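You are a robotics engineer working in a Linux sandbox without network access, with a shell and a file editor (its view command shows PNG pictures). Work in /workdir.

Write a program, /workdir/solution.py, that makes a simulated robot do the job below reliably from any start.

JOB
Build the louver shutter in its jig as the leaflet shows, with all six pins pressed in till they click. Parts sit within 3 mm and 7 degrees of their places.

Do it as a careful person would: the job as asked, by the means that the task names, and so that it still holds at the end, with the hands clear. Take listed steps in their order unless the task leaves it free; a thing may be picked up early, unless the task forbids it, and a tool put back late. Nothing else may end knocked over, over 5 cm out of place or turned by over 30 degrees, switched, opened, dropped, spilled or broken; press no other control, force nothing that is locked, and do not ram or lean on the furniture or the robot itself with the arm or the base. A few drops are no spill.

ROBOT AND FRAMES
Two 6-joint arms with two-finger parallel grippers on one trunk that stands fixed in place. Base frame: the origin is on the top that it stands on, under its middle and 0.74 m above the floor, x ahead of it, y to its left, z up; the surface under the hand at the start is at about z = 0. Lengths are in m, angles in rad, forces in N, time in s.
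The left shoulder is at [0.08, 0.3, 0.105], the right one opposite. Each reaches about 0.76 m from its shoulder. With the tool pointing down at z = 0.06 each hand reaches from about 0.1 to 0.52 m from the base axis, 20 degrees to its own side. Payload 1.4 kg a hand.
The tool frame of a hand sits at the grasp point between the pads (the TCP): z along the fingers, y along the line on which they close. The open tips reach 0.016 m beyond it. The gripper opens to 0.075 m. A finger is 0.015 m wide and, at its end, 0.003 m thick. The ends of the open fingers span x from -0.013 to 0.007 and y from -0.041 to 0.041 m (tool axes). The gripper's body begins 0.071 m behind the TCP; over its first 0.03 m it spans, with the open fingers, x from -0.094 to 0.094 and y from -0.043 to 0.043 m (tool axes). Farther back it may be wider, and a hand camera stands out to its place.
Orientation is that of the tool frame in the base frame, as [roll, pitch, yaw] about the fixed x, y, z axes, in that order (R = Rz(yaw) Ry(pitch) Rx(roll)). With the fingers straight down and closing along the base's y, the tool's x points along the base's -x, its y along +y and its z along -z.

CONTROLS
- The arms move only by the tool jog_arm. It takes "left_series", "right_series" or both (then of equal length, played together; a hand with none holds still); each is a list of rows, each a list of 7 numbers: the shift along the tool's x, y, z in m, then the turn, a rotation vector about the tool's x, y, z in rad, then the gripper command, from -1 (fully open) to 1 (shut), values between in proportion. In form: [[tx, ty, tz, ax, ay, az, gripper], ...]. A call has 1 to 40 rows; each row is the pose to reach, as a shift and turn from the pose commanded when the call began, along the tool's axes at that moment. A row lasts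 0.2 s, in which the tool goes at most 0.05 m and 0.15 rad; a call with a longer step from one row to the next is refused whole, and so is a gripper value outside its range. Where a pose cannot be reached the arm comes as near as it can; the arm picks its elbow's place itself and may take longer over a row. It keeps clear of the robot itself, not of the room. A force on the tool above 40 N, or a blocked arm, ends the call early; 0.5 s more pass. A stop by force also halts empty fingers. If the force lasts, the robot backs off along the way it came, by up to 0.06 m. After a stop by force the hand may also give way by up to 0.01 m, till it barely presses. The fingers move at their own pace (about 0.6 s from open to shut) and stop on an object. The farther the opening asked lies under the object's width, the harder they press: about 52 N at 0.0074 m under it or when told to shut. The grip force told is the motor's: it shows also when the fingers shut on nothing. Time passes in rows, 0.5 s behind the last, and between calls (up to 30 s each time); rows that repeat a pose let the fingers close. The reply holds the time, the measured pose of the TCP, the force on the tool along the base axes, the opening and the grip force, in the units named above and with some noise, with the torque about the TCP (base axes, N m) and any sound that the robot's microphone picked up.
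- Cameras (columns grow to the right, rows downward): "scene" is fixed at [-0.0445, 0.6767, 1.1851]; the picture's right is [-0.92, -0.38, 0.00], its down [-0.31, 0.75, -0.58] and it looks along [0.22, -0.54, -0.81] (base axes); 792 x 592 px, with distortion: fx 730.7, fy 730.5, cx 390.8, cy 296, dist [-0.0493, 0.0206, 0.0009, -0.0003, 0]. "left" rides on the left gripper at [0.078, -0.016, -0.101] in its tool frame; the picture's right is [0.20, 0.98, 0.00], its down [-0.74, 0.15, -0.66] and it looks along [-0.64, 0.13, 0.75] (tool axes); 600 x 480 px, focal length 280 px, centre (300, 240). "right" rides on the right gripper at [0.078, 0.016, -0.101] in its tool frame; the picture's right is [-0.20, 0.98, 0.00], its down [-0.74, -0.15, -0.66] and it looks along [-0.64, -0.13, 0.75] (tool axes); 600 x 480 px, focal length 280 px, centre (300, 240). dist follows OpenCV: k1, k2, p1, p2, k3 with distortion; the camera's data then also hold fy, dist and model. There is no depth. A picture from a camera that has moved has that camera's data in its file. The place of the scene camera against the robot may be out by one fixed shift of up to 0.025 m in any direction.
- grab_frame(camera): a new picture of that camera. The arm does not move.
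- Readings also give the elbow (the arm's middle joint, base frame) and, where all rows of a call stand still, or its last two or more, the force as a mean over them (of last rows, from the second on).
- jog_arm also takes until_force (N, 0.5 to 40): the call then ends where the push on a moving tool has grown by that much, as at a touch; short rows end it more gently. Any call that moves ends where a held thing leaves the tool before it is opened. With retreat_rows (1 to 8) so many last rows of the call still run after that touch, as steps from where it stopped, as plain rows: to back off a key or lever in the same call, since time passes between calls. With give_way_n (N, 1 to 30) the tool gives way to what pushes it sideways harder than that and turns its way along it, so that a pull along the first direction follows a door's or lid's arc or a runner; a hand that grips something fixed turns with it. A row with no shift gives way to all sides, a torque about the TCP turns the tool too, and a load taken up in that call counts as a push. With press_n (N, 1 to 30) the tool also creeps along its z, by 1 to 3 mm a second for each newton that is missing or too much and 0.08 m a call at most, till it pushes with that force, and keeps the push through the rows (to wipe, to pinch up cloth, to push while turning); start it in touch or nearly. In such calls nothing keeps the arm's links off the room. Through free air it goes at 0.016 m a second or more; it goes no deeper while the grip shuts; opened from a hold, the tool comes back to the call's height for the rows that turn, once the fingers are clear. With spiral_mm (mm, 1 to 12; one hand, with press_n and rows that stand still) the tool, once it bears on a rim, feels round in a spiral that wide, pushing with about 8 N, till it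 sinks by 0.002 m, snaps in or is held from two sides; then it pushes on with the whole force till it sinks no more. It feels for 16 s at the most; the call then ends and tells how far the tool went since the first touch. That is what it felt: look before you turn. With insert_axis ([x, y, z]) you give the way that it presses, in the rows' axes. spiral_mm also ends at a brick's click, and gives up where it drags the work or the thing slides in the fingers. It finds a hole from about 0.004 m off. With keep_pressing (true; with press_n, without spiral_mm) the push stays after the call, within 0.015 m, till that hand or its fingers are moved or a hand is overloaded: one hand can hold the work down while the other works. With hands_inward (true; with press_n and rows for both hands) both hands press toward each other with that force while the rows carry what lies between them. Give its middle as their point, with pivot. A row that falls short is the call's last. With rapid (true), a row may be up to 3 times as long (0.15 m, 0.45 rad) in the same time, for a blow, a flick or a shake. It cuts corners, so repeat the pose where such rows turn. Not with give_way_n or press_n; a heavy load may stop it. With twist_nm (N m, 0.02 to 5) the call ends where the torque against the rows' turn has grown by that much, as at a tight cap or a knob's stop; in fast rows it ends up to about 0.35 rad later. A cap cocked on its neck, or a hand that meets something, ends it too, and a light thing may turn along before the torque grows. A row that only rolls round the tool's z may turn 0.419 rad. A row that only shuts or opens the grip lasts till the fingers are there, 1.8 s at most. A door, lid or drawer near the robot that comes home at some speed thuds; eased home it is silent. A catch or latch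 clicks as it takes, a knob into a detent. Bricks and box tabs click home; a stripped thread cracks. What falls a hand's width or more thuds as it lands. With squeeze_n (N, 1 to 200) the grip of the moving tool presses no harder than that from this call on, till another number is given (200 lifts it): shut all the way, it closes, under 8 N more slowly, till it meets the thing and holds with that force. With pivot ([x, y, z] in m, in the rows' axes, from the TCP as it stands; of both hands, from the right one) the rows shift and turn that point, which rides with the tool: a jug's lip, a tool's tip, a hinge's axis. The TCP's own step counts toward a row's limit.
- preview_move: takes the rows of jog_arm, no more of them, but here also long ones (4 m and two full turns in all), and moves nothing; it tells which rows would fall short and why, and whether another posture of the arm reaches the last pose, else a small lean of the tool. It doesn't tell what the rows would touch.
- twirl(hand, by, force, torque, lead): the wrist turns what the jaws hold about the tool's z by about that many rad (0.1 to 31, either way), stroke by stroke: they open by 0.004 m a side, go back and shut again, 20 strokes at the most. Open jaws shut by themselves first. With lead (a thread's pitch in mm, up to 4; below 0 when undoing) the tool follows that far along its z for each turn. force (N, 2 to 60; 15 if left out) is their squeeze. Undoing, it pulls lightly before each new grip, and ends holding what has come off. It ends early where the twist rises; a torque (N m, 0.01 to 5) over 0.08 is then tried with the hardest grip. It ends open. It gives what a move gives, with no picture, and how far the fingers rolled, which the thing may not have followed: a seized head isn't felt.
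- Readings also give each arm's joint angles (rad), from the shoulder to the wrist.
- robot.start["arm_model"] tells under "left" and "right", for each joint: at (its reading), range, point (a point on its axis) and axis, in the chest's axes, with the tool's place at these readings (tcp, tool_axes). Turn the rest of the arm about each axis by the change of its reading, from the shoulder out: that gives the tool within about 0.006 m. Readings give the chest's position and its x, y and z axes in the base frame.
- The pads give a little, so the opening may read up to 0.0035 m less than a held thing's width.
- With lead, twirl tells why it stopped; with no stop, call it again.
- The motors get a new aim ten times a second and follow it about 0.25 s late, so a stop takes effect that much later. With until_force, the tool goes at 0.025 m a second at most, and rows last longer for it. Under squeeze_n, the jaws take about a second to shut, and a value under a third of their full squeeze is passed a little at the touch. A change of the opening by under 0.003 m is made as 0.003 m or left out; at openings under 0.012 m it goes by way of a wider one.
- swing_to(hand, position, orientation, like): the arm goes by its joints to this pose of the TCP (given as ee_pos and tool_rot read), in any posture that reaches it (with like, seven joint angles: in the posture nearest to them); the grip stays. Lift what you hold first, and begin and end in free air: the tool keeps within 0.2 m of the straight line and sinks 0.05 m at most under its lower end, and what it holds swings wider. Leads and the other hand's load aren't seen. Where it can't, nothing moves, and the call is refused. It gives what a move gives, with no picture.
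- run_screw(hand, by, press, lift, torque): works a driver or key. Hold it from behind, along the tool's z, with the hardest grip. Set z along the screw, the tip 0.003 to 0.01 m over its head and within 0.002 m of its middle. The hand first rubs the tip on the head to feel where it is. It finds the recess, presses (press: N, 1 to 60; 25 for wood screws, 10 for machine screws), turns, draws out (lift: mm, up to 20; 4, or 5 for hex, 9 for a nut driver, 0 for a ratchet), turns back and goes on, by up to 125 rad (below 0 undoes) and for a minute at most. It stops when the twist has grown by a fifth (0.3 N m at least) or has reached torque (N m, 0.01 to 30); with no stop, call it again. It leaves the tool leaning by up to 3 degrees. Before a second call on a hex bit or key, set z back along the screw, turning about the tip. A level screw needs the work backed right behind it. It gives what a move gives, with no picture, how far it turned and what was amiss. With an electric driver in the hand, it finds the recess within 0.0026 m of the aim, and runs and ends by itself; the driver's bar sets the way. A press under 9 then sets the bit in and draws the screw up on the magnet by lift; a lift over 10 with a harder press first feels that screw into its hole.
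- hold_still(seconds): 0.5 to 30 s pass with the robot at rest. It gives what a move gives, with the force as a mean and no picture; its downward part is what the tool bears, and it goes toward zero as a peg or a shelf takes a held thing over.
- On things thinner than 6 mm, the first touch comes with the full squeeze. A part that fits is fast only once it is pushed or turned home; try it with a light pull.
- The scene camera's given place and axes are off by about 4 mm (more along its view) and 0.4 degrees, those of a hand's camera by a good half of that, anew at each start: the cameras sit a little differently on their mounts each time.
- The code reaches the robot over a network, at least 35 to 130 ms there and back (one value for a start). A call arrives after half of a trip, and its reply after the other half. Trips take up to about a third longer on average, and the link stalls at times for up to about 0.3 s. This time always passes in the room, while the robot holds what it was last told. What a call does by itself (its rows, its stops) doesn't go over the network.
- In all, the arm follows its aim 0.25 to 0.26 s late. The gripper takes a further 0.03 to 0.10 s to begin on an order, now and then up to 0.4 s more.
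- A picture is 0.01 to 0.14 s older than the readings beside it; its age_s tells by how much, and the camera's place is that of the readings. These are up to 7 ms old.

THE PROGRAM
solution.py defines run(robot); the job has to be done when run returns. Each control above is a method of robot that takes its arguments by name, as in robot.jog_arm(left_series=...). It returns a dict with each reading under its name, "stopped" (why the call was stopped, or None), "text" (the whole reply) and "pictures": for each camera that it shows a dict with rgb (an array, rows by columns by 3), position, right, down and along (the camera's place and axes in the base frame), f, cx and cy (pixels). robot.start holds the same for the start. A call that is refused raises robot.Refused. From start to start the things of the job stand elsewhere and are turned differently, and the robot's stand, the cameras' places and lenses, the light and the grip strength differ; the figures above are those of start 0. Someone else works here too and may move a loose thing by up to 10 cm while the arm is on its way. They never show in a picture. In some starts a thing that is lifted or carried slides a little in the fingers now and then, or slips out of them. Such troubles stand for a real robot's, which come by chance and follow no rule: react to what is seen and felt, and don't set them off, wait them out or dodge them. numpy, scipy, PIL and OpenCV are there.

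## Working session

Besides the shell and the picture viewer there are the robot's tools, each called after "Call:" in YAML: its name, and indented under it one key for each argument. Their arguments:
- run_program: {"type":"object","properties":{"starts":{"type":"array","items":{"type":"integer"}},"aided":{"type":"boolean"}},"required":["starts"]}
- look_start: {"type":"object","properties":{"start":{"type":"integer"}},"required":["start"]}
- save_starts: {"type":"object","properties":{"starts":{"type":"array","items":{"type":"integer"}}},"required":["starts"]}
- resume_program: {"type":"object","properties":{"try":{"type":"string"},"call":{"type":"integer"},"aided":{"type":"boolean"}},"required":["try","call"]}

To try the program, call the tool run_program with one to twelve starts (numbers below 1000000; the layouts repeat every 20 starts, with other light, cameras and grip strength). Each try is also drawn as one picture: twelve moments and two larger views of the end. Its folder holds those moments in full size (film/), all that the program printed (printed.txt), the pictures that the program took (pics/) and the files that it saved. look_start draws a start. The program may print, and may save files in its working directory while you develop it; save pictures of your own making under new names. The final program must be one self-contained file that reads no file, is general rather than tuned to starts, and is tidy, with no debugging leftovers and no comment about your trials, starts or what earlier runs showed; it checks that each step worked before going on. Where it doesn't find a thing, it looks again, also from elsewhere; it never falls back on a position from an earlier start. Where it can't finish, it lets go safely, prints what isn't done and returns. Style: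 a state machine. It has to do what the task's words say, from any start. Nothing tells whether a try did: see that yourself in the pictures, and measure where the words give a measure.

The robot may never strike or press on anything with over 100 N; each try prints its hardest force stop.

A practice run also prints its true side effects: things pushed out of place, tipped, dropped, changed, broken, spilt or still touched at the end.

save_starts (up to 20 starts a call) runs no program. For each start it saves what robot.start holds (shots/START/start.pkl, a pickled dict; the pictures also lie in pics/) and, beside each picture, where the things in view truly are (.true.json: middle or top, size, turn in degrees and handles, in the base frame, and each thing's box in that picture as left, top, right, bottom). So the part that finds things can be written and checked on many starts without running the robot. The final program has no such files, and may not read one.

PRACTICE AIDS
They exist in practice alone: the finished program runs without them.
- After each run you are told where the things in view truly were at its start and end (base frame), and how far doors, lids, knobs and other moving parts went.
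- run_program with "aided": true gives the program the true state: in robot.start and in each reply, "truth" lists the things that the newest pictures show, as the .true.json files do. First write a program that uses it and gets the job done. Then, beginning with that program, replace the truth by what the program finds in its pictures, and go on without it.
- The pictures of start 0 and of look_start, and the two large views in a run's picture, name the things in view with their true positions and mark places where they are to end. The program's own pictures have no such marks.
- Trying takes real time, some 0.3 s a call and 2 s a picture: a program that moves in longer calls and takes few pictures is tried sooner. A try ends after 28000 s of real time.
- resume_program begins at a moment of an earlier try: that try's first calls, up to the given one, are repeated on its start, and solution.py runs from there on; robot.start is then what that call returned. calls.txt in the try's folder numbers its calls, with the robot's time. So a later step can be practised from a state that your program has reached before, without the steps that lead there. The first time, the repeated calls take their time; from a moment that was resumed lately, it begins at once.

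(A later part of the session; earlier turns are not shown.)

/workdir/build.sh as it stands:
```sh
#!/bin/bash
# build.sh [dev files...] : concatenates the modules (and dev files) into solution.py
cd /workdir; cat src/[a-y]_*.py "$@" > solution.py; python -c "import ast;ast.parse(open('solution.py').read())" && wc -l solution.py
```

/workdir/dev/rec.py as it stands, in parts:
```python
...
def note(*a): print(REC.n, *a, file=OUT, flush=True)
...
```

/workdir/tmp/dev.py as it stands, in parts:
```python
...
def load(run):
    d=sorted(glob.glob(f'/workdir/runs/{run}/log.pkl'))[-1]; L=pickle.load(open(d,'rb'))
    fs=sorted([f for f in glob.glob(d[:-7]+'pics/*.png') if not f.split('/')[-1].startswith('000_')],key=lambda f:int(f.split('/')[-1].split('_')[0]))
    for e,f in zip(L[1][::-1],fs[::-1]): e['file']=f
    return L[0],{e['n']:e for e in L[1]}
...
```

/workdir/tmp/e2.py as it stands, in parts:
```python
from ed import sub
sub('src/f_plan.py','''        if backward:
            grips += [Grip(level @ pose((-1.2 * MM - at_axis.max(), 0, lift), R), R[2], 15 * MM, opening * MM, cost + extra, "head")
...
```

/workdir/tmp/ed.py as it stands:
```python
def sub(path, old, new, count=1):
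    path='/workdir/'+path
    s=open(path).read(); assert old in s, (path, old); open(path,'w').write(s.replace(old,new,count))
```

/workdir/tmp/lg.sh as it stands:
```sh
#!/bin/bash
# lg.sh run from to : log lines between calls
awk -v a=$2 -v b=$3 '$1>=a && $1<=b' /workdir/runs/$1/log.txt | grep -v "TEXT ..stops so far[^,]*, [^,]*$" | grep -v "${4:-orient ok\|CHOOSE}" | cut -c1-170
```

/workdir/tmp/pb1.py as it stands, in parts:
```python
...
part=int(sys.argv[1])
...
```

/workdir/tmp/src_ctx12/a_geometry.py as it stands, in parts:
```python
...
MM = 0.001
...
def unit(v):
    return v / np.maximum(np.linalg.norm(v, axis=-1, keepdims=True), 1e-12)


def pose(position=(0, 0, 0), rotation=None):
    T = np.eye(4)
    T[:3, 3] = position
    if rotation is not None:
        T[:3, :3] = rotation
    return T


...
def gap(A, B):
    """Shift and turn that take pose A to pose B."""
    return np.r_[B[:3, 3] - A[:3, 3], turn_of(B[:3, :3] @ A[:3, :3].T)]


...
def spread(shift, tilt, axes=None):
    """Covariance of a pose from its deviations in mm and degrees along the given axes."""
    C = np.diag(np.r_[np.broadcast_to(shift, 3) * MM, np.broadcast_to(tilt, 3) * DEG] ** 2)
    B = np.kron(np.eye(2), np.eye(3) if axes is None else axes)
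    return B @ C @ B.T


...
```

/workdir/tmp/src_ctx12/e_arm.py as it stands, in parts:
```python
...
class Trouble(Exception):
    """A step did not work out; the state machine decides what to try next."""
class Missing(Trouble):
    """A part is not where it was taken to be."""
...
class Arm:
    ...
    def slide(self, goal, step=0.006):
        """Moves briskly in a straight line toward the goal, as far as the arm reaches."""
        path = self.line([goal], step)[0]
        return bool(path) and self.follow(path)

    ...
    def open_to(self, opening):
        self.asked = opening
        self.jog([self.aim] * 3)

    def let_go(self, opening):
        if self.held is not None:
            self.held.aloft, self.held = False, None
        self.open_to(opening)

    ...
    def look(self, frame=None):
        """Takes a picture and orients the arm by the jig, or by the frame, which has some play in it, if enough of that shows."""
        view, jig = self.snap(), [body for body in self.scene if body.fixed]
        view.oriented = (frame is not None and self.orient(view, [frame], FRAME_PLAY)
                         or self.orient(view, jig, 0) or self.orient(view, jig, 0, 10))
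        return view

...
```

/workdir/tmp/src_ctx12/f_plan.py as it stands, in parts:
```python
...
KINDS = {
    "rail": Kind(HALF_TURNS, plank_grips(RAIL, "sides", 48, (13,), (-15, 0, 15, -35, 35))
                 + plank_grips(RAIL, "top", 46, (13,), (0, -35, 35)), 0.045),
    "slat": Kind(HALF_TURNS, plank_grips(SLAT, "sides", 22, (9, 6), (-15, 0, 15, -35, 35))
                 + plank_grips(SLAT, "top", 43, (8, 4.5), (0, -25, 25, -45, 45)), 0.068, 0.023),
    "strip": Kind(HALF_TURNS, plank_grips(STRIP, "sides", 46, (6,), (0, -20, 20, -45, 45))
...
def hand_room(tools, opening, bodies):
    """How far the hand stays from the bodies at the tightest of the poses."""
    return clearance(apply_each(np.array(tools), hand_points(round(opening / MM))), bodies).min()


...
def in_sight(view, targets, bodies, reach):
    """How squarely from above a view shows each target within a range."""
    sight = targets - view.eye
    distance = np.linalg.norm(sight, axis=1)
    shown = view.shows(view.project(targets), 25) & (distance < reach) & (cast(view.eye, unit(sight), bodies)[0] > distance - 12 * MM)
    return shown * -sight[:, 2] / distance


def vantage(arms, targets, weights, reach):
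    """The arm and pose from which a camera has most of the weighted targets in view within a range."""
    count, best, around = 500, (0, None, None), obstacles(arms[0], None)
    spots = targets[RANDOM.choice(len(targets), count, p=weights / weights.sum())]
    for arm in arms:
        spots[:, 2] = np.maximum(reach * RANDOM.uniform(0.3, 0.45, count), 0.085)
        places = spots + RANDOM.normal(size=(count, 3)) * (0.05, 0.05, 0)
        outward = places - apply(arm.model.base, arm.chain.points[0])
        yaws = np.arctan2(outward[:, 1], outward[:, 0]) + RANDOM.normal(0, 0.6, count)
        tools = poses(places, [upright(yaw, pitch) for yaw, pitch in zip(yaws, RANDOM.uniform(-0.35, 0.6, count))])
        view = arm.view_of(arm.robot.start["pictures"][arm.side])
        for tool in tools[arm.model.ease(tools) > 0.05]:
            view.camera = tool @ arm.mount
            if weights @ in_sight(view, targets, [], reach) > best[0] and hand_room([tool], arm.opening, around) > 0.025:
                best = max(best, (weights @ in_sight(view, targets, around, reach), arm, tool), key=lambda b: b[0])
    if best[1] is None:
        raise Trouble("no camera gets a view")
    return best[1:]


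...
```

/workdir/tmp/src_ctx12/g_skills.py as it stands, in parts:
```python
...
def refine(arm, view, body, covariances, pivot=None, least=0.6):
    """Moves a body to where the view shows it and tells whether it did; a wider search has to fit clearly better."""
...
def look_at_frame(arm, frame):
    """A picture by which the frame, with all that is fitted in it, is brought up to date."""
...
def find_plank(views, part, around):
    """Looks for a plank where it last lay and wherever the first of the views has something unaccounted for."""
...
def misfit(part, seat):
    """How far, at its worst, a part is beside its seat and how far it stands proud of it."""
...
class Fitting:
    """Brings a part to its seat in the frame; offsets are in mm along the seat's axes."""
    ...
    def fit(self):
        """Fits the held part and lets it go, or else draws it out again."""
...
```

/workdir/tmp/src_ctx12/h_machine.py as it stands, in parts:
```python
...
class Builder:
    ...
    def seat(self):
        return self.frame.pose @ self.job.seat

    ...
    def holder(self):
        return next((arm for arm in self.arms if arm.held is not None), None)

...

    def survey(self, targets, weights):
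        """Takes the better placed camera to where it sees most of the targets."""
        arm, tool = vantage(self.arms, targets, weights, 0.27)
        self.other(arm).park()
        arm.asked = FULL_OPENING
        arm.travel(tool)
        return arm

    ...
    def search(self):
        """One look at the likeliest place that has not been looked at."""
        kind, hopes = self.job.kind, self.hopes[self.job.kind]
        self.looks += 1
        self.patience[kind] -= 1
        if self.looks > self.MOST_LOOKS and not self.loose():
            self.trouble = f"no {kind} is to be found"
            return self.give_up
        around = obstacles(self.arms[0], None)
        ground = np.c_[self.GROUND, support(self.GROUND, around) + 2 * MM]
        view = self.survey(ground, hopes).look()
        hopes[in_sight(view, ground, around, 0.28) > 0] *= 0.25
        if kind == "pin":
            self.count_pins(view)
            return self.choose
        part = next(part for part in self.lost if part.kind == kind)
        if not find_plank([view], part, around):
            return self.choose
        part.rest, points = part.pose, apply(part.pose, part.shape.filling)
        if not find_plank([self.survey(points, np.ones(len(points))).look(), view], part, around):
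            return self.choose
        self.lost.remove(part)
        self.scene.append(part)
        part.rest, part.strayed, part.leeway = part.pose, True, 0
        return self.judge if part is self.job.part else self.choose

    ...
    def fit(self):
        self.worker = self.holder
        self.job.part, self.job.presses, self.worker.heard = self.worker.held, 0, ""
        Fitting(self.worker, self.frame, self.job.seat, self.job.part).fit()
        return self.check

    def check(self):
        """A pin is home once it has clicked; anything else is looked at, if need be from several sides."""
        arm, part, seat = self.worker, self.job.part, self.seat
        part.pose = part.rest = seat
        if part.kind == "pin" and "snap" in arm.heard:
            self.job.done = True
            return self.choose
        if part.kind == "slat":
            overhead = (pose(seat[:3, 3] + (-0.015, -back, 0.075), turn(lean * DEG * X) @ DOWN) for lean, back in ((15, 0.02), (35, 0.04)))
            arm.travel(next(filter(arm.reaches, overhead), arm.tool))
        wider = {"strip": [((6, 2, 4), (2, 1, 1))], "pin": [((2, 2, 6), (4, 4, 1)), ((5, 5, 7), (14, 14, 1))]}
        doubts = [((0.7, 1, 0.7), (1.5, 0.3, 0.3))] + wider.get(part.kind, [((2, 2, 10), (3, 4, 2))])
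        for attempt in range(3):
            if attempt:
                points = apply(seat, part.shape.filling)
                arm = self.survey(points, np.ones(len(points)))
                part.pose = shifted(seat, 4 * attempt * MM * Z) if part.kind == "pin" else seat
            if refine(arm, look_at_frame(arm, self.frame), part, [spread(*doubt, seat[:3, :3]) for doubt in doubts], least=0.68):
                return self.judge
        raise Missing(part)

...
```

```bash
cd /workdir; sed -n 345,501p src/c_vision.py; sed -n 95,174p src/a_geometry.py
```

```text
    rays = unit(np.c_[places, np.full(len(places), -30.0)])
    return 30 + rays[:, 2] * cast(30 * Z, rays, bodies)[0]


def depths(stack, points, bodies):
    """How far under the top surface the points lie at each of the poses."""
    world = apply_each(stack, points)
    cells, index = np.unique(np.rint(world[..., :2] / 0.003).reshape(-1, 2) @ (1, 1j), return_inverse=True)
    return support(0.003 * np.c_[cells.real, cells.imag], bodies)[index].reshape(world.shape[:2]) - world[..., 2]


def strange_pixels(view, bodies, material):
    """A picture at a third of the size: 1 where a material shows that the bodies don't account for, -1 where another does."""
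    pixels = 3.0 * np.indices(view.size // 3).T
    rays = view.rays(pixels)
    reach, expected = (a.reshape(pixels.shape[:2]) for a in cast(view.eye, rays.reshape(-1, 3), bodies))
    shown = view.shows(pixels) & (reach < 0.36) & (view.eye[2] + reach * rays[..., 2] < 0.05)
    colour = view.sample(cv2.blur(view.rgb, (3, 3)), pixels)
    tint, light = blueness(colour), np.log(colour[..., 1] + 8)
    alike = np.abs(tint - np.median((tint - TINTS[expected])[shown]) - TINTS[material]) < 0.22
    table = shown & (expected == GREY)
    if material == CREAM and table.any():
        alike &= ~table | (light > np.median(light[table]) + 0.12)
    return (np.where(alike, expected != material, -1) * shown).astype(np.float32)


def plank_guesses(view, shape, bodies):
    """For each way that a plank may lie, the pose in which it best covers what is strange in a picture."""
    strange, points = strange_pixels(view, bodies, shape.material), shape.filling
    spots = view.on_level(3.0 * np.argwhere(cv2.erode(strange, np.ones((2, 2))) > 0)[:, ::-1], 0.03)[:, :2]
    guesses = []
    for roll in (0, 90, 45, 135) if len(spots) > 20 else ():
        trials = np.c_[RANDOM.choice(spots, 1500), RANDOM.uniform(0, 2 * np.pi, 1500)]
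        for size in (1, 0.5, 0.25, 0.12, 0):
            stack = poses(trials * (1, 1, 0), turns(Z, trials[:, 2]) @ turn(roll * DEG * X))
            stack[:, 2, 3] = depths(stack, points, bodies).reshape(len(stack), 2, -1).max(2).mean(1)
            inside = apply_each(stack, points * (1, 0.85, 0.85))
            aside = 0.04 * np.cross(Z, stack[:, None, :3, 0])
            on, left, right = (cv2.remap(strange, view.project(inside + k * aside).astype(np.float32) / 3, None, cv2.INTER_LINEAR)
                               for k in (0, 1, -1))
            score = np.mean(np.maximum(on, -0.4) - np.maximum(np.maximum(left, right), 0), 1)
            best = trials[np.argsort(-score)[:20]]
            nudges = size * RANDOM.normal(size=(25, 20, 3, 1)) * np.array([[0.4 * points[-1, 0]], [0.008], [0.12]])
            trials = np.concatenate([best, *(best + (turns(Z, best[:, 2]) @ nudges)[..., 0])])
        guesses += [stack[score.argmax()]] if score.max() > 0.08 else []
    return guesses


def pin_poses(head):
    """The ways a pin can rest with its head near a point: on its side, propped up, on its head's chamfer, or standing."""
    for rise, lower, step in ((0, 0, 15), (25, -0.5, 30), (51, 0.4, 15), (90, 2, 360)):
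        for heading in range(0, 360, step):
            R = turn(heading * DEG * Z) @ turn(-(90 + rise) * DEG * Y)
            yield pose(head - lower * MM * Z - 5 * MM * R[:, 2], R)


def head_of(pin):
    return np.r_[apply(pin.pose, 5 * MM * Z)[:2], apply(pin.pose, PIN.points)[:, 2].min() + 7.5 * MM]


def round_spots(view, bodies, count=12):
    """Where on the things in view something of the size and colour of a pin's head seems to lie."""
    bodies = [body for body in bodies if body.kind != "pin" or body.fitted]
    grid = np.indices((190, 190)).reshape(2, -1).T * 3 * MM - 0.285 + view.eye[:2]
    pixels = view.project(np.c_[grid, np.full(len(grid), 0.02)])
    grid = grid[view.shows(pixels)]
    heads = np.c_[grid, support(grid, bodies) + 7.5 * MM]
    ranges = np.linalg.norm(heads - view.eye, axis=1)
    reach, material = cast(view.eye, unit(heads - view.eye), bodies)
    heads, material = (a[(reach > ranges) & (ranges < 0.34) & (heads[:, 2] < 0.06)] for a in (heads, material))
    sight = unit(heads - view.eye)
    across = unit(np.cross(sight, Z + 0.01 * X))[:, None]
    angles = np.arange(12)[:, None] * np.pi / 6
    ring = across * np.cos(angles) + np.cross(sight[:, None], across) * np.sin(angles)
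    tone = np.log(cv2.GaussianBlur(view.rgb, None, 1.0) + 8)
    inner, outer = (view.project(heads[:, None] + radius * MM * ring) for radius in (4, 10.5))
    change = view.sample(tone, outer) - view.sample(tone, inner)
    bluer = (change[..., 2] - change[..., 0]) * np.sign(material - CREAM)[:, None]
    contrast = np.clip(bluer / 0.25, -0.5, 1) + np.clip(-change[..., 1] / 0.35, -0.5, 1)
    score = np.sort(contrast * view.shows(outer), axis=1)[:, 1:7].mean(1)
    spots = []
    for k in np.argsort(-score)[:1500]:
        if score[k] > 0.35 and len(spots) < count and all(np.linalg.norm(heads[k] - spot) > 11 * MM for spot in spots):
            spots.append(heads[k])
    return spots


def grain_of(image):
    """The direction of an image's edges as a doubled angle, the same for either sign; the length is their steepness squared."""
    across, down = (cv2.Sobel(image, cv2.CV_32F, *order, scale=1 / 8).reshape(*image.shape[:2], -1) for order in ((1, 0), (0, 1)))
    return np.stack([across ** 2 - down ** 2, 2 * across * down], -1).mean(2)


class Closeup(View):
    """The surroundings of a spot in a view, at half a millimetre a pixel.

    Its cream is 1 where something pale shows that the bodies don't account for, -1 where not, and 0 where it can't be told.
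    Its grain holds the edges that they don't account for."""

    HALF = 60

    def __init__(self, view, spot, bodies):
        distance, ahead = np.linalg.norm(spot - view.eye), unit(spot - view.eye)
        right = unit(np.cross(view.camera[:3, 1], ahead))
        blank = dict(rgb=np.zeros((2 * self.HALF, 2 * self.HALF, 3)), f=distance / (0.5 * MM), cx=self.HALF, cy=self.HALF)
        super().__init__(blank, pose(view.eye, np.c_[right, np.cross(ahead, right), ahead]))
        rays = self.rays(np.indices(self.size).T)
        pixels = view.project(view.eye + rays)
        self.rgb = cv2.GaussianBlur(view.sample(view.rgb, pixels), None, 0.8)
        reach, expected = (a.reshape(self.size) for a in cast(view.eye, rays.reshape(-1, 3), bodies))
        table, pale, hidden = (cv2.dilate(np.uint8(mask), np.ones((5, 5))) > 0
                               for mask in (expected == GREY, expected == CREAM, ~view.shows(pixels, 1)))
        tint, light = blueness(self.rgb), np.log(self.rgb[..., 1] + 8)
        cream = np.zeros(self.size)
        if np.mean(~hidden) > 0.2:
            cream = (0.3 - np.abs(tint - np.median((tint - TINTS[expected])[~hidden]) - 0.47)) / 0.1
            if np.any(table & ~hidden):
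                bare = ~hidden & (table if np.sum(~hidden & (expected == GREY)) < 50 else expected == GREY)
                warmth = 0.22 * light - tint                # the table is as warm as a pin only in the shade
                cream[table] = np.minimum(cream, (warmth - np.median(warmth[bare])) / 0.045 - 1)[table]
        self.told = np.float32((~hidden & ~pale & (reach > distance - 3 * MM)) * min(0.16 / distance, 1))
        self.cream = np.float32(np.clip(cream, -1, 1)) * self.told
        known = cv2.morphologyEx(np.uint8(expected), cv2.MORPH_GRADIENT, np.ones((5, 5))) > 0
        known |= cv2.dilate(np.uint8(np.abs(cv2.Laplacian(np.float32(reach), cv2.CV_32F)) > 0.15 * MM), np.ones((3, 3))) > 0
        grain = grain_of(np.log(self.rgb + 8))
        size = np.linalg.norm(grain, axis=2)
        self.grain = cv2.GaussianBlur(grain * (self.told * ~known / (size + cv2.GaussianBlur(size, None, 3) + 0.008 ** 2))[..., None], None, 1.0)

    def support_for(self, guess, shifts):
        """For each shift of a pin: how well its inside, its surroundings and its contour agree, and how much of it is in sight."""
        mask = np.zeros(self.size, np.uint8)
        for hull in PIN.hulls:
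            cv2.fillConvexPoly(mask, cv2.convexHull(np.int32(8 * self.project(apply(guess, hull)))), 1, shift=3)
        cells = np.rint(self.project(guess[:3, 3] + shifts) - self.project(guess[:3, 3])).astype(int).clip(-12, 12) + 12
        inside, rim = (np.float32(a[12:-12, 12:-12] / mask.sum()) for a in (mask, cv2.dilate(mask, np.ones((13, 13))) - mask))
        contour = grain_of(cv2.GaussianBlur(np.float32(mask), None, 0.9))[12:-12, 12:-12] / 40
        on, around, edges, told = (cv2.matchTemplate(image, pattern, cv2.TM_CCORR)[cells[:, 1], cells[:, 0]] for image, pattern in (
            (self.cream, inside), (np.maximum(self.cream, 0), rim), (self.grain, contour), (self.told, inside)))
        return 0.65 * (on - around) + edges, told


SMALL_SHIFTS = np.array(list(product(np.arange(-4, 4.1, 0.5), np.arange(-4, 4.1, 0.5), [0]))) * MM


def fit_pin(views, head, bodies):
    """How well the views bear out a pin near a spot, and its pose. The last view is the newest and counts most."""
    shifts = SMALL_SHIFTS[clearance(head + SMALL_SHIFTS, [body for body in bodies if body.kind != "pin"], table=False) > 6 * MM]
    closeups = [Closeup(view, head, bodies) for view in views
                if view is views[-1] or view.shows(view.project(head)) and np.linalg.norm(head - view.eye) < 0.36]
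    best = -1.0, None
    for guess in pin_poses(head) if len(shifts) else ():
        backing, told = np.transpose([closeup.support_for(guess, shifts) for closeup in closeups], (1, 0, 2))
        together = np.minimum(backing.sum(0) / (told.sum(0) + 0.2), 0.2 + (backing[-1] + 0.3) / (told[-1] + 0.3))
        score = np.maximum(together, backing[-1] / (told[-1] + 0.2) - 0.15) - 0.08 * (guess[2, 2] < -0.3)
        if score.max() > best[0]:
            best = score.max(), shifted(guess, shifts[score.argmax()])
    return best

# ---------------------------------------------------------------- solids

WOOD, CREAM, GREY, BLUE = range(4)
TINTS = np.array([0, 0.42, 0.54, 1.0])      # how much bluer than the wood each material looks


class Shape:
    """Boxes that hide things and points along edges that a camera can find (given in mm)."""

    def __init__(self, material, rounding=0.0):
        self.material, self.rounding = material, rounding * MM
        self.boxes = np.zeros((0, 2, 3))
        self.edges = np.zeros((0, 5, 3))    # point, direction, the two faces' normals, extras
        self.hulls = []                     # points all over each convex piece of a turned part

    def add_edge(self, start, end, face, other_face, recess=False, step=3.0):
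        start, end = np.array(start, float), np.array(end, float)
        count = max(int(np.linalg.norm(end - start) / step), 1)
        rows = np.zeros((count, 5, 3))
        rows[:, 0] = (start + np.outer((np.arange(count) + 0.5) / count, end - start)) * MM
        rows[:, 1:4] = unit(end - start), face, other_face
        rows[:, 4, 0], rows[:, 4, 1], rows[:, 4, 2] = recess, np.arange(count) - count // 2, step * MM
        self.edges = np.concatenate([self.edges, rows])
        return self

    def add_box(self, x, y, z, edges=True, top_only=False, step=3.0):
        span = np.sort(np.array([x, y, z], float), axis=1)
        corner = self.rounding / MM * np.array([0.7, -0.7])
        self.boxes = np.concatenate([self.boxes, span.T[None] * MM])
        for axis in range(3 if edges else 0):
            a, b = sorted(((axis + 1) % 3, (axis + 2) % 3))
            for i, j in ((0, 0), (0, 1), (1, 0), (1, 1)):
                if top_only and (b != 2 or j == 0):
                    continue
                ends = np.zeros((2, 3))
                ends[:, axis], ends[:, a], ends[:, b] = span[axis] + corner, span[a, i], span[b, j]
                self.add_edge(*ends, np.eye(3)[b] * (2 * j - 1), np.eye(3)[a] * (2 * i - 1),
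                              step=min(step, np.ptp(ends[:, axis]) / 3.1))
        return self

    def add_hole(self, centre, radius, face=Z):
        for angle in np.arange(12) * np.pi / 6:
            out = np.cos(angle) * X + np.sin(angle) * Y
            point, along = np.array(centre) + radius * out, np.cross(Z, out)
            self.add_edge(point - along, point + along, face, -out, recess=True)
        return self

    def add_turned(self, *profile):
        angles = np.arange(24) * np.pi / 12
        self.hulls.append(np.array([(r * np.cos(a), r * np.sin(a), z) for z, r in profile for a in angles]) * MM)
        heights, radii = np.transpose(profile)
        side = 0.9 * radii.max() * np.array(SIDES)
        return self.add_box(side, side, (heights.min(), heights.max()), edges=False)

    @property
    def filling(self):
        """Points all through the shape's bounds, in the order of its length."""
        low, high = self.boxes.min((0, 1)), self.boxes.max((0, 1))
        counts = 6 * int(1 + (high - low)[0] / 0.045), 3, 3
        return np.array(list(product(*map(np.linspace, low, high, counts))))

    @property
    def points(self):
        return np.concatenate([self.edges[::3, 0]] + [hull[::3] for hull in self.hulls])


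class Body:
    """A shape somewhere; a fixed one serves as a landmark."""

    def __init__(self, kind, shape, place=None, fixed=False):
        self.kind, self.shape, self.fixed = kind, shape, fixed
        self.pose = np.eye(4) if place is None else place
        self.fitted = False                 # it is in the frame and goes where that goes
        self.aloft = False                  # it is in a hand, lit from any side and with anything behind it
        self.rest = self.pose               # where it last lay
        self.strayed = False                # it has left its holder and may lie askew
        self.doubt = 0.0                    # a cost that puts it behind its like
        self.views = []                     # the pictures by which a pin was found
        self.leeway = 0.0                   # how much closer than usual the fingers may come to its neighbours
```

```bash
cd /workdir/tmp; ls ../runs/028_start58 ../runs/028_start58/film; grep -h "OFF" ../runs/02[678]_*/log.txt | python -c "
import sys,re,collections,numpy as np
D=collections.defaultdict(list)
for l in sys.stdin:
    k=l.split('OFF')[1].split()[0]; D[k].append([float(x) for x in re.findall(r'\[([^\]]*)\]',l)[1].split()])
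for k,v in D.items():
    v=np.array(v); print(k,len(v),np.sort(v[:,1])[:6],np.sort(v[:,1])[-8:],np.sort(v[:,0])[-8:])
"; cat mkres.py; cat ../dev/t_drop.py
```

```text
../runs/028_start58:
calls.txt
film
film.png
log.pkl
log.txt
pics
printed.txt
solution.py

../runs/028_start58/film:
00_0s.png
01_54s.png
02_103s.png
03_177s.png
04_298s.png
05_475s.png
06_669s.png
07_918s.png
08_1141s.png
09_1413s.png
10_1652s.png
11_2006s.png
middle 47 [-1.4 -1.3 -1.  -1.  -1.  -0.9] [3.  3.7 3.9 4.1 4.6 4.8 5.1 5.8] [1.7 1.8 1.9 1.9 2.  2.2 2.2 2.4]
slat 355 [-0.3 -0.3 -0.2 -0.2 -0.2 -0.2] [  0.2  11.9  15.9  19.   22.9  24.3  24.4 127.2] [  1.9   2.    3.3   3.4   4.2  23.2  26.1 132.1]
strip 72 [-0.2  0.1  0.1  0.1  0.2  0.2] [1.5 1.6 1.7 2.  2.  2.6 3.3 4.7] [1.8 2.1 2.2 2.6 2.7 2.9 3.1 3.2]
pin 5 [4.4 4.7 5.6 7.5 8.1] [4.4 4.7 5.6 7.5 8.1] [1.  1.1 1.1 1.2 2. ]
# mkres.py run call : writes dev/resume.py
import sys,glob,pickle,base64,zlib,numpy as np
L=pickle.load(open(sorted(glob.glob(f'/workdir/runs/{sys.argv[1]}/log.pkl'))[-1],'rb'))
if len(sys.argv)<3: print([(n,s['state'],s['job']) for n,s in L[2].items()]); sys.exit()
n=int(sys.argv[2]); st=dict(L[3]); st['pictures']={k:dict(v,rgb=np.zeros((480,600,3),np.uint8)) for k,v in st['pictures'].items()}
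blob=base64.b64encode(zlib.compress(pickle.dumps(dict(n=n,save=L[2][n],start=st)))).decode()
open('/workdir/dev/resume.py','w').write("import base64, zlib\nRESUME = pickle.loads(zlib.decompress(base64.b64decode('%s')))\n"%blob); print(L[2][n]['state'],len(blob))
DROPS = {'middle rail': (0.004, 0.025, 0.012, 20), 'slat 1': (0.003, 0.004, 0, 0), 'slat 6': (0.0, -0.004, 0.0, 3), 'strip 1': (0.008, 0.02, 0, 4)}
pick_up0 = pick_up
def tweak(b):
    global pick_up
    b.jobs = [j for j in b.jobs if j.name in DROPS]
    def pick_up(arm, part, grip):
        pick_up0(arm, part, grip)
        d = DROPS.pop(b.job.name, None)
        if d:
            arm.creep(about(arm.tool[:3, 3], np.r_[d[:3], 0, 0, d[3] * DEG]) @ arm.tool, step=0.004); arm.let_go(grip.opening); raise Missing(part)
```

View /workdir/runs/028_start58/film.png

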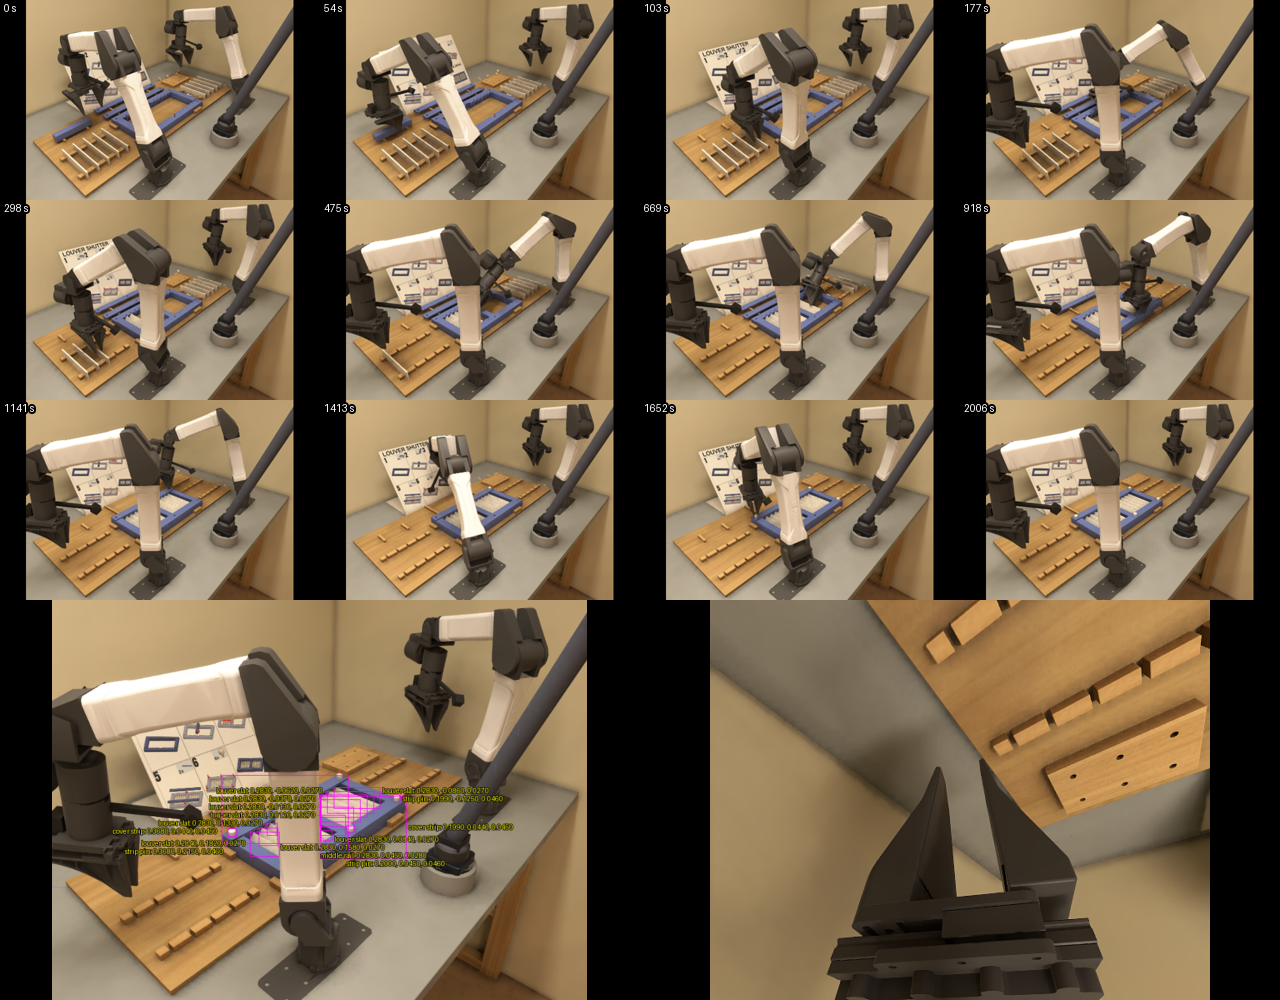

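```bash
cd /workdir/tmp; export OMP_NUM_THREADS=1; python - <<'E'
from ed import sub
sub('src/h_machine.py','''        self.worker = self.holder
        self.job.part, self.job.presses, self.worker.heard = self.worker.held, 0, ""
        Fitting(self.worker, self.frame, self.job.seat, self.job.part).fit()
        return self.check
''','''        """A part that slips from the fingers close to its seat is looked for there first."""
        self.worker, part = self.holder, self.holder.held
        self.job.part, self.job.presses, self.worker.heard = part, 0, ""
        try:
            Fitting(self.worker, self.frame, self.job.seat, part).fit()
        except Missing:
            if np.linalg.norm(gap(self.seat, part.pose)[:3]) > KINDS[part.kind].hover + 5 * MM:
                raise
            print(f"trouble: the {self.job.name} has slipped from the fingers")
            part.fitted, part.aloft = True, False
        return self.check
''')
sub('src/h_machine.py','''            if refine(arm, look_at_frame(arm, self.frame), part, [spread(*doubt, seat[:3, :3]) for doubt in doubts], least=0.68):
                return self.judge
''','''            found = refine(arm, look_at_frame(arm, self.frame), part, [spread(*doubt, seat[:3, :3]) for doubt in doubts], least=0.68)
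            if found and misfit(part, seat)[1] > -3 * MM:   # any deeper, it is the frame that shows
                return self.judge
''')
sub('src/h_machine.py','''    def survey(self, targets, weights):
        """Takes the better placed camera to where it sees most of the targets."""
        arm, tool = vantage(self.arms, targets, weights, 0.27)
''','''    def survey(self, targets, weights, liking=lambda eye: 1):
        """Takes the better placed camera to where it sees most of the targets."""
        arm, tool = vantage(self.arms, targets, weights, 0.27, liking)
''')
sub('src/h_machine.py','''        if not find_plank([self.survey(points, np.ones(len(points))).look(), view], part, around):
            return self.choose
''','''        across = unit(np.cross(part.pose[:3, 0], part.pose[:3, 3] - view.eye))      # a step this way shows its depth
        second = self.survey(points, np.ones(len(points)), lambda eye: 0.02 + min(abs((eye - view.eye) @ across), 0.06)).look()
        if not find_plank([second, view], part, around):
            return self.choose
''')
sub('src/f_plan.py','''def vantage(arms, targets, weights, reach):
    """The arm and pose from which a camera has most of the weighted targets in view within a range."""''','''def vantage(arms, targets, weights, reach, liking):
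    """The arm and pose from which a camera has most of the weighted targets in view, at a place that is liked."""''')
sub('src/f_plan.py','''            if weights @ in_sight(view, targets, [], reach) > best[0] and hand_room([tool], arm.opening, around) > 0.025:
                best = max(best, (weights @ in_sight(view, targets, around, reach), arm, tool), key=lambda b: b[0])
''','''            worth = weights * liking(view.eye)
            if worth @ in_sight(view, targets, [], reach) > best[0] and hand_room([tool], arm.opening, around) > 0.025:
                best = max(best, (worth @ in_sight(view, targets, around, reach), arm, tool), key=lambda b: b[0])
''')
sub('src/g_skills.py','''        arm.let_go(grip.opening)
        raise Trouble(f"the fingers do not have the {part.kind} as planned")
''','''        gone = part.strayed and not part.aloft and arm.opening < 1.5 * MM
        arm.let_go(grip.opening)
        raise Missing(part) if gone else Trouble(f"the fingers do not have the {part.kind} as planned")
''')
E
grep -n "vantage(" ../src/*.py; python mkres.py 028_start54 266
cat > ../dev/t_short.py <<'E'
def tweak(b):
    choose = b.choose
    def stop():
        for j in b.jobs:
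            if j.kind in ('strip', 'pin'): j.done = True
        return choose()
    b.choose = stop
E
cd ..; ./build.sh dev/rec.py dev/resume.py dev/t_short.py; python - <<'E'
import pickle,glob
L=pickle.load(open('/workdir/runs/028_start54/log.pkl','rb'))
print([ (e[1],round(e[4]['right_opening'],4)) for e in L[0] if e[0]=='call' and 284<e[1]<300])
E
```

```text
../src/f_plan.py:253:def vantage(arms, targets, weights, reach, liking):
../src/h_machine.py:64:        arm, tool = vantage(self.arms, targets, weights, 0.27, liking)
route 56192
2337 solution.py
[(285, 0.0222), (287, 0.0222), (288, 0.0), (289, 0.0221), (290, 0.0221), (291, 0.0221), (292, 0.0221), (293, 0.0221), (295, 0.0221), (296, 0.0), (297, 0.0221), (298, 0.0221), (299, 0.0221)]
```

Call:
resume_program:
  try: "028_start54"
  call: 266

```text
start 54: the program ran to its end; ended at 799 s after 30 calls; force stops 0; side effects: none; picture: runs/029_start54/film.png
truly, at the start (base frame, m): louver slat middle [0.284, 0.295, 0.028], turned -90.0 degrees; louver slat middle [0.284, 0.335, 0.028], turned -90.0 degrees; louver slat middle [0.284, 0.375, 0.028], turned -90.0 degrees; louver slat middle [0.284, 0.415, 0.028], turned -90.0 degrees; louver slat middle [0.284, 0.455, 0.028], turned -90.0 degrees; louver slat middle [0.284, -0.205, 0.028], turned -90.0 degrees; louver slat middle [0.284, -0.245, 0.028], turned -90.0 degrees; louver slat middle [0.284, -0.285, 0.028], turned -90.0 degrees; louver slat middle [0.284, -0.325, 0.028], turned -90.0 degrees; louver slat middle [0.284, -0.365, 0.028], turned -90.0 degrees; middle rail middle [0.446, 0.365, 0.035], turned 0.0 degrees; cover strip middle [0.431, 0.045, 0.028], turned -90.0 degrees; cover strip middle [0.495, 0.045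, 0.028], turned -90.0 degrees; strip pin middle [0.55, -0.389, 0.013], turned -20.0 degrees; strip pin middle [0.214, -0.418, 0.013], turned 88.0 degrees; strip pin middle [0.438, -0.374, 0.02], turned 105.0 degrees
truly, at the end (base frame, m): louver slat middle [0.283, 0.182, 0.027], turned 90.0 degrees; louver slat middle [0.283, 0.158, 0.027], turned -90.0 degrees; louver slat middle [0.283, 0.133, 0.027], turned 90.0 degrees; louver slat middle [0.284, 0.109, 0.027], turned -90.0 degrees; louver slat middle [0.284, 0.084, 0.027], turned 90.0 degrees; louver slat middle [0.283, 0.012, 0.027], turned -90.0 degrees; louver slat middle [0.284, -0.013, 0.027], turned -90.0 degrees; louver slat middle [0.284, -0.037, 0.027], turned -90.0 degrees; louver slat middle [0.284, -0.062, 0.027], turned -90.0 degrees; louver slat middle [0.283, -0.086, 0.027], turned -90.0 degrees; middle rail middle [0.283, 0.045, 0.028], turned -90.0 degrees; cover strip middle [0.431, 0.045, 0.028], turned -90.0 degrees; cover strip middle [0.495, 0.045, 0.028], turned -90.0 degrees; strip pin middle [0.55, -0.389, 0.013], turned -20.0 degrees; strip pin middle [0.214, -0.418, 0.013], turned 88.0 degrees; strip pin middle [0.503, -0.219, 0.02], turned 115.0 degrees
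the shutter is built
```

```bash
cd /workdir/tmp; ./lg.sh 029_start54 266 300; cat ../runs/029_start54/printed.txt
```

```text
266 ROUTE t=0 cpu=2 slat 9 
266 FIT t=0 cpu=2 slat 9 
268       slat held ok 34 0.76 18 / 36 0.78 19 [-0.0 0.1 0.2 0.2 -0.3 0.1]
269    r settle<approach<slat<fit<fit miss [0.3 -0.7 0.5 -0.0 -0.1 0.0] F [0.6 0.2 -0.3] 0.0038
270       slat held ok 41 0.89 29 / 43 0.93 28 [-0.0 0.1 0.2 0.2 -0.3 0.0]
271    r push<slat<fit<fit miss [5.2 1.1 0.9 0.1 -1.1 -0.5] F [1.1 0.0 2.6] 0.0038
272    r push<slat<fit<fit miss [4.8 1.9 0.4 0.4 -0.9 -0.4] F [-1.3 -1.2 -0.2] 0.0038
273       slat held ok 39 1.00 22 / 39 1.00 22 [-0.2 0.1 0.3 0.1 -0.2 -0.0]
274    r push<slat<fit<fit miss [0.0 0.6 0.4 0.1 -0.0 0.0] F [-0.2 -0.4 0.1] 0.0038
276 CHECK t=751 cpu=3 slat 9 
278       slat at [-0.1 -105.1 28.0] ok 60 0.98 59 / 61 1.00 61 [-0.0 0.9 0.6 1.8 0.0 -0.0]
278 JUDGE t=753 cpu=3 slat 9 
278   OFF slat 9 [0.0 1.1 -0.2 1.8 -0.0 -0.0] [1.6 -0.1]
278 FETCH t=753 cpu=5 slat 10 
278   plan right sides 0.30 [0.0 -410.0 27.5] [0.00 0.00 -1.00]
280       slat at [-0.7 -409.5 27.6] ok 99 0.91 70 / 99 0.92 79 [-0.7 0.5 0.1 -0.3 -0.0 -0.1]
281    r pick_up<fetch miss [-0.2 0.3 0.3 -0.1 0.0 -0.4] F [-1.3 0.6 0.8] 0.0219
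284       slat held ok 47 1.00 36 / 48 1.00 37 [0.1 0.0 0.1 0.1 -0.3 -0.1]
284 ROUTE t=767 cpu=5 slat 10 
284 FIT t=767 cpu=5 slat 10 
286       slat held ok 41 0.87 20 / 41 0.85 26 [-0.0 0.1 -0.2 -0.2 -0.0 -0.1]
287    r settle<approach<slat<fit<fit miss [-0.5 0.2 -0.2 -0.1 0.1 0.1] F [2.1 -0.7 1.4] 0.0038
288       slat held ok 45 0.96 25 / 45 0.96 28 [0.0 0.1 -0.1 -0.2 -0.0 -0.1]
289    r push<slat<fit<fit miss [5.1 1.5 0.6 0.3 -1.1 -0.2] F [-1.1 -0.9 -0.2] 0.0038
290    r push<slat<fit<fit miss [4.7 0.7 1.1 0.4 -1.3 -0.3] F [2.8 0.3 0.5] 0.0038
291       slat held ok 38 0.93 12 / 35 0.90 16 [0.3 0.2 0.1 -0.2 0.4 0.0]
293 CHECK t=792 cpu=6 slat 10 
295       slat at [-0.5 -129.2 28.0] ok 60 1.00 60 / 59 0.98 58 [-0.0 0.9 0.6 1.9 0.0 0.0]
295 JUDGE t=795 cpu=7 slat 10 
295   OFF slat 10 [-0.0 1.1 -0.2 1.9 0.0 -0.0] [1.6 -0.1]
295 FINISH t=795 cpu=7 slat 10 
the shutter is built
```

```bash
cd /workdir; cat > dev/t_slip.py <<'E'
SLIPS = {'slat 9': 2, 'slat 10': 0, 'strip 1': 0, 'pin 1': 1}
def tweak(b):
    push, count = Fitting.push, {}
    def w_push(f, *a, **k):
        n = count[b.job.name] = count.get(b.job.name, -1) + 1
        if SLIPS.get(b.job.name) == n:
            part = f.arm.held; note('  DROP', b.job.name)
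            f.arm.let_go(f.arm.grip.width + 0.008); part.aloft = True
            f.arm.slide(f.arm.tool @ pose(0.02 * f.arm.grip.away)); f.arm.open_to(0)
            raise Missing(part)
        return push(f, *a, **k)
    Fitting.push = w_push
    choose = b.choose
    def stop():
        for j in b.jobs:
            if j.kind == 'pin' and j.name != 'pin 1' or j.name == 'strip 0': j.done = True
        return choose()
    b.choose = stop
E
./build.sh dev/rec.py dev/resume.py dev/t_slip.py
```

```text
2348 solution.py
```

Call:
resume_program:
  try: "028_start54"
  call: 266

```text
start 54: the program ran to its end; ended at 1261 s after 212 calls; force stops 0; side effects: none; picture: runs/030_start54/film.png
truly, at the start (base frame, m): louver slat middle [0.284, 0.295, 0.028], turned -90.0 degrees; louver slat middle [0.284, 0.335, 0.028], turned -90.0 degrees; louver slat middle [0.284, 0.375, 0.028], turned -90.0 degrees; louver slat middle [0.284, 0.415, 0.028], turned -90.0 degrees; louver slat middle [0.284, 0.455, 0.028], turned -90.0 degrees; louver slat middle [0.284, -0.205, 0.028], turned -90.0 degrees; louver slat middle [0.284, -0.245, 0.028], turned -90.0 degrees; louver slat middle [0.284, -0.285, 0.028], turned -90.0 degrees; louver slat middle [0.284, -0.325, 0.028], turned -90.0 degrees; louver slat middle [0.284, -0.365, 0.028], turned -90.0 degrees; middle rail middle [0.446, 0.365, 0.035], turned 0.0 degrees; cover strip middle [0.431, 0.045, 0.028], turned -90.0 degrees; cover strip middle [0.495, 0.045, 0.028], turned -90.0 degrees; strip pin middle [0.55, -0.389, 0.013], turned -20.0 degrees; strip pin middle [0.214, -0.418, 0.013], turned 88.0 degrees; strip pin middle [0.438, -0.374, 0.02], turned 105.0 degrees
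truly, at the end (base frame, m): louver slat middle [0.283, 0.181, 0.027], turned 90.0 degrees; louver slat middle [0.284, 0.157, 0.027], turned -90.0 degrees; louver slat middle [0.283, 0.132, 0.027], turned 90.0 degrees; louver slat middle [0.284, 0.108, 0.027], turned -90.0 degrees; louver slat middle [0.284, 0.083, 0.027], turned 90.0 degrees; louver slat middle [0.283, 0.011, 0.027], turned -90.0 degrees; louver slat middle [0.284, -0.014, 0.027], turned -90.0 degrees; louver slat middle [0.284, -0.038, 0.027], turned -90.0 degrees; louver slat middle [0.283, -0.063, 0.027], turned -90.0 degrees; louver slat middle [0.284, -0.087, 0.027], turned -90.0 degrees; middle rail middle [0.283, 0.044, 0.028], turned -90.0 degrees; cover strip middle [0.2, 0.045, 0.045], turned -90.0 degrees; cover strip middle [0.367, 0.043, 0.045], turned -90.0 degrees; strip pin middle [0.55, -0.389, 0.013], turned -20.0 degrees; strip pin middle [0.214, -0.418, 0.013], turned 88.0 degrees; strip pin middle [0.367, -0.126, 0.046], turned 19.0 degrees
trouble: the slat 9 has slipped from the fingers
trouble: the slat 10 has slipped from the fingers
trouble: a slat is not where it was
trouble: the slat 10 is not in its seat
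trouble: the strip 1 has slipped from the fingers
trouble: the strip 1 is not in its seat
trouble: the pin 1 has slipped from the fingers
the shutter is built
```

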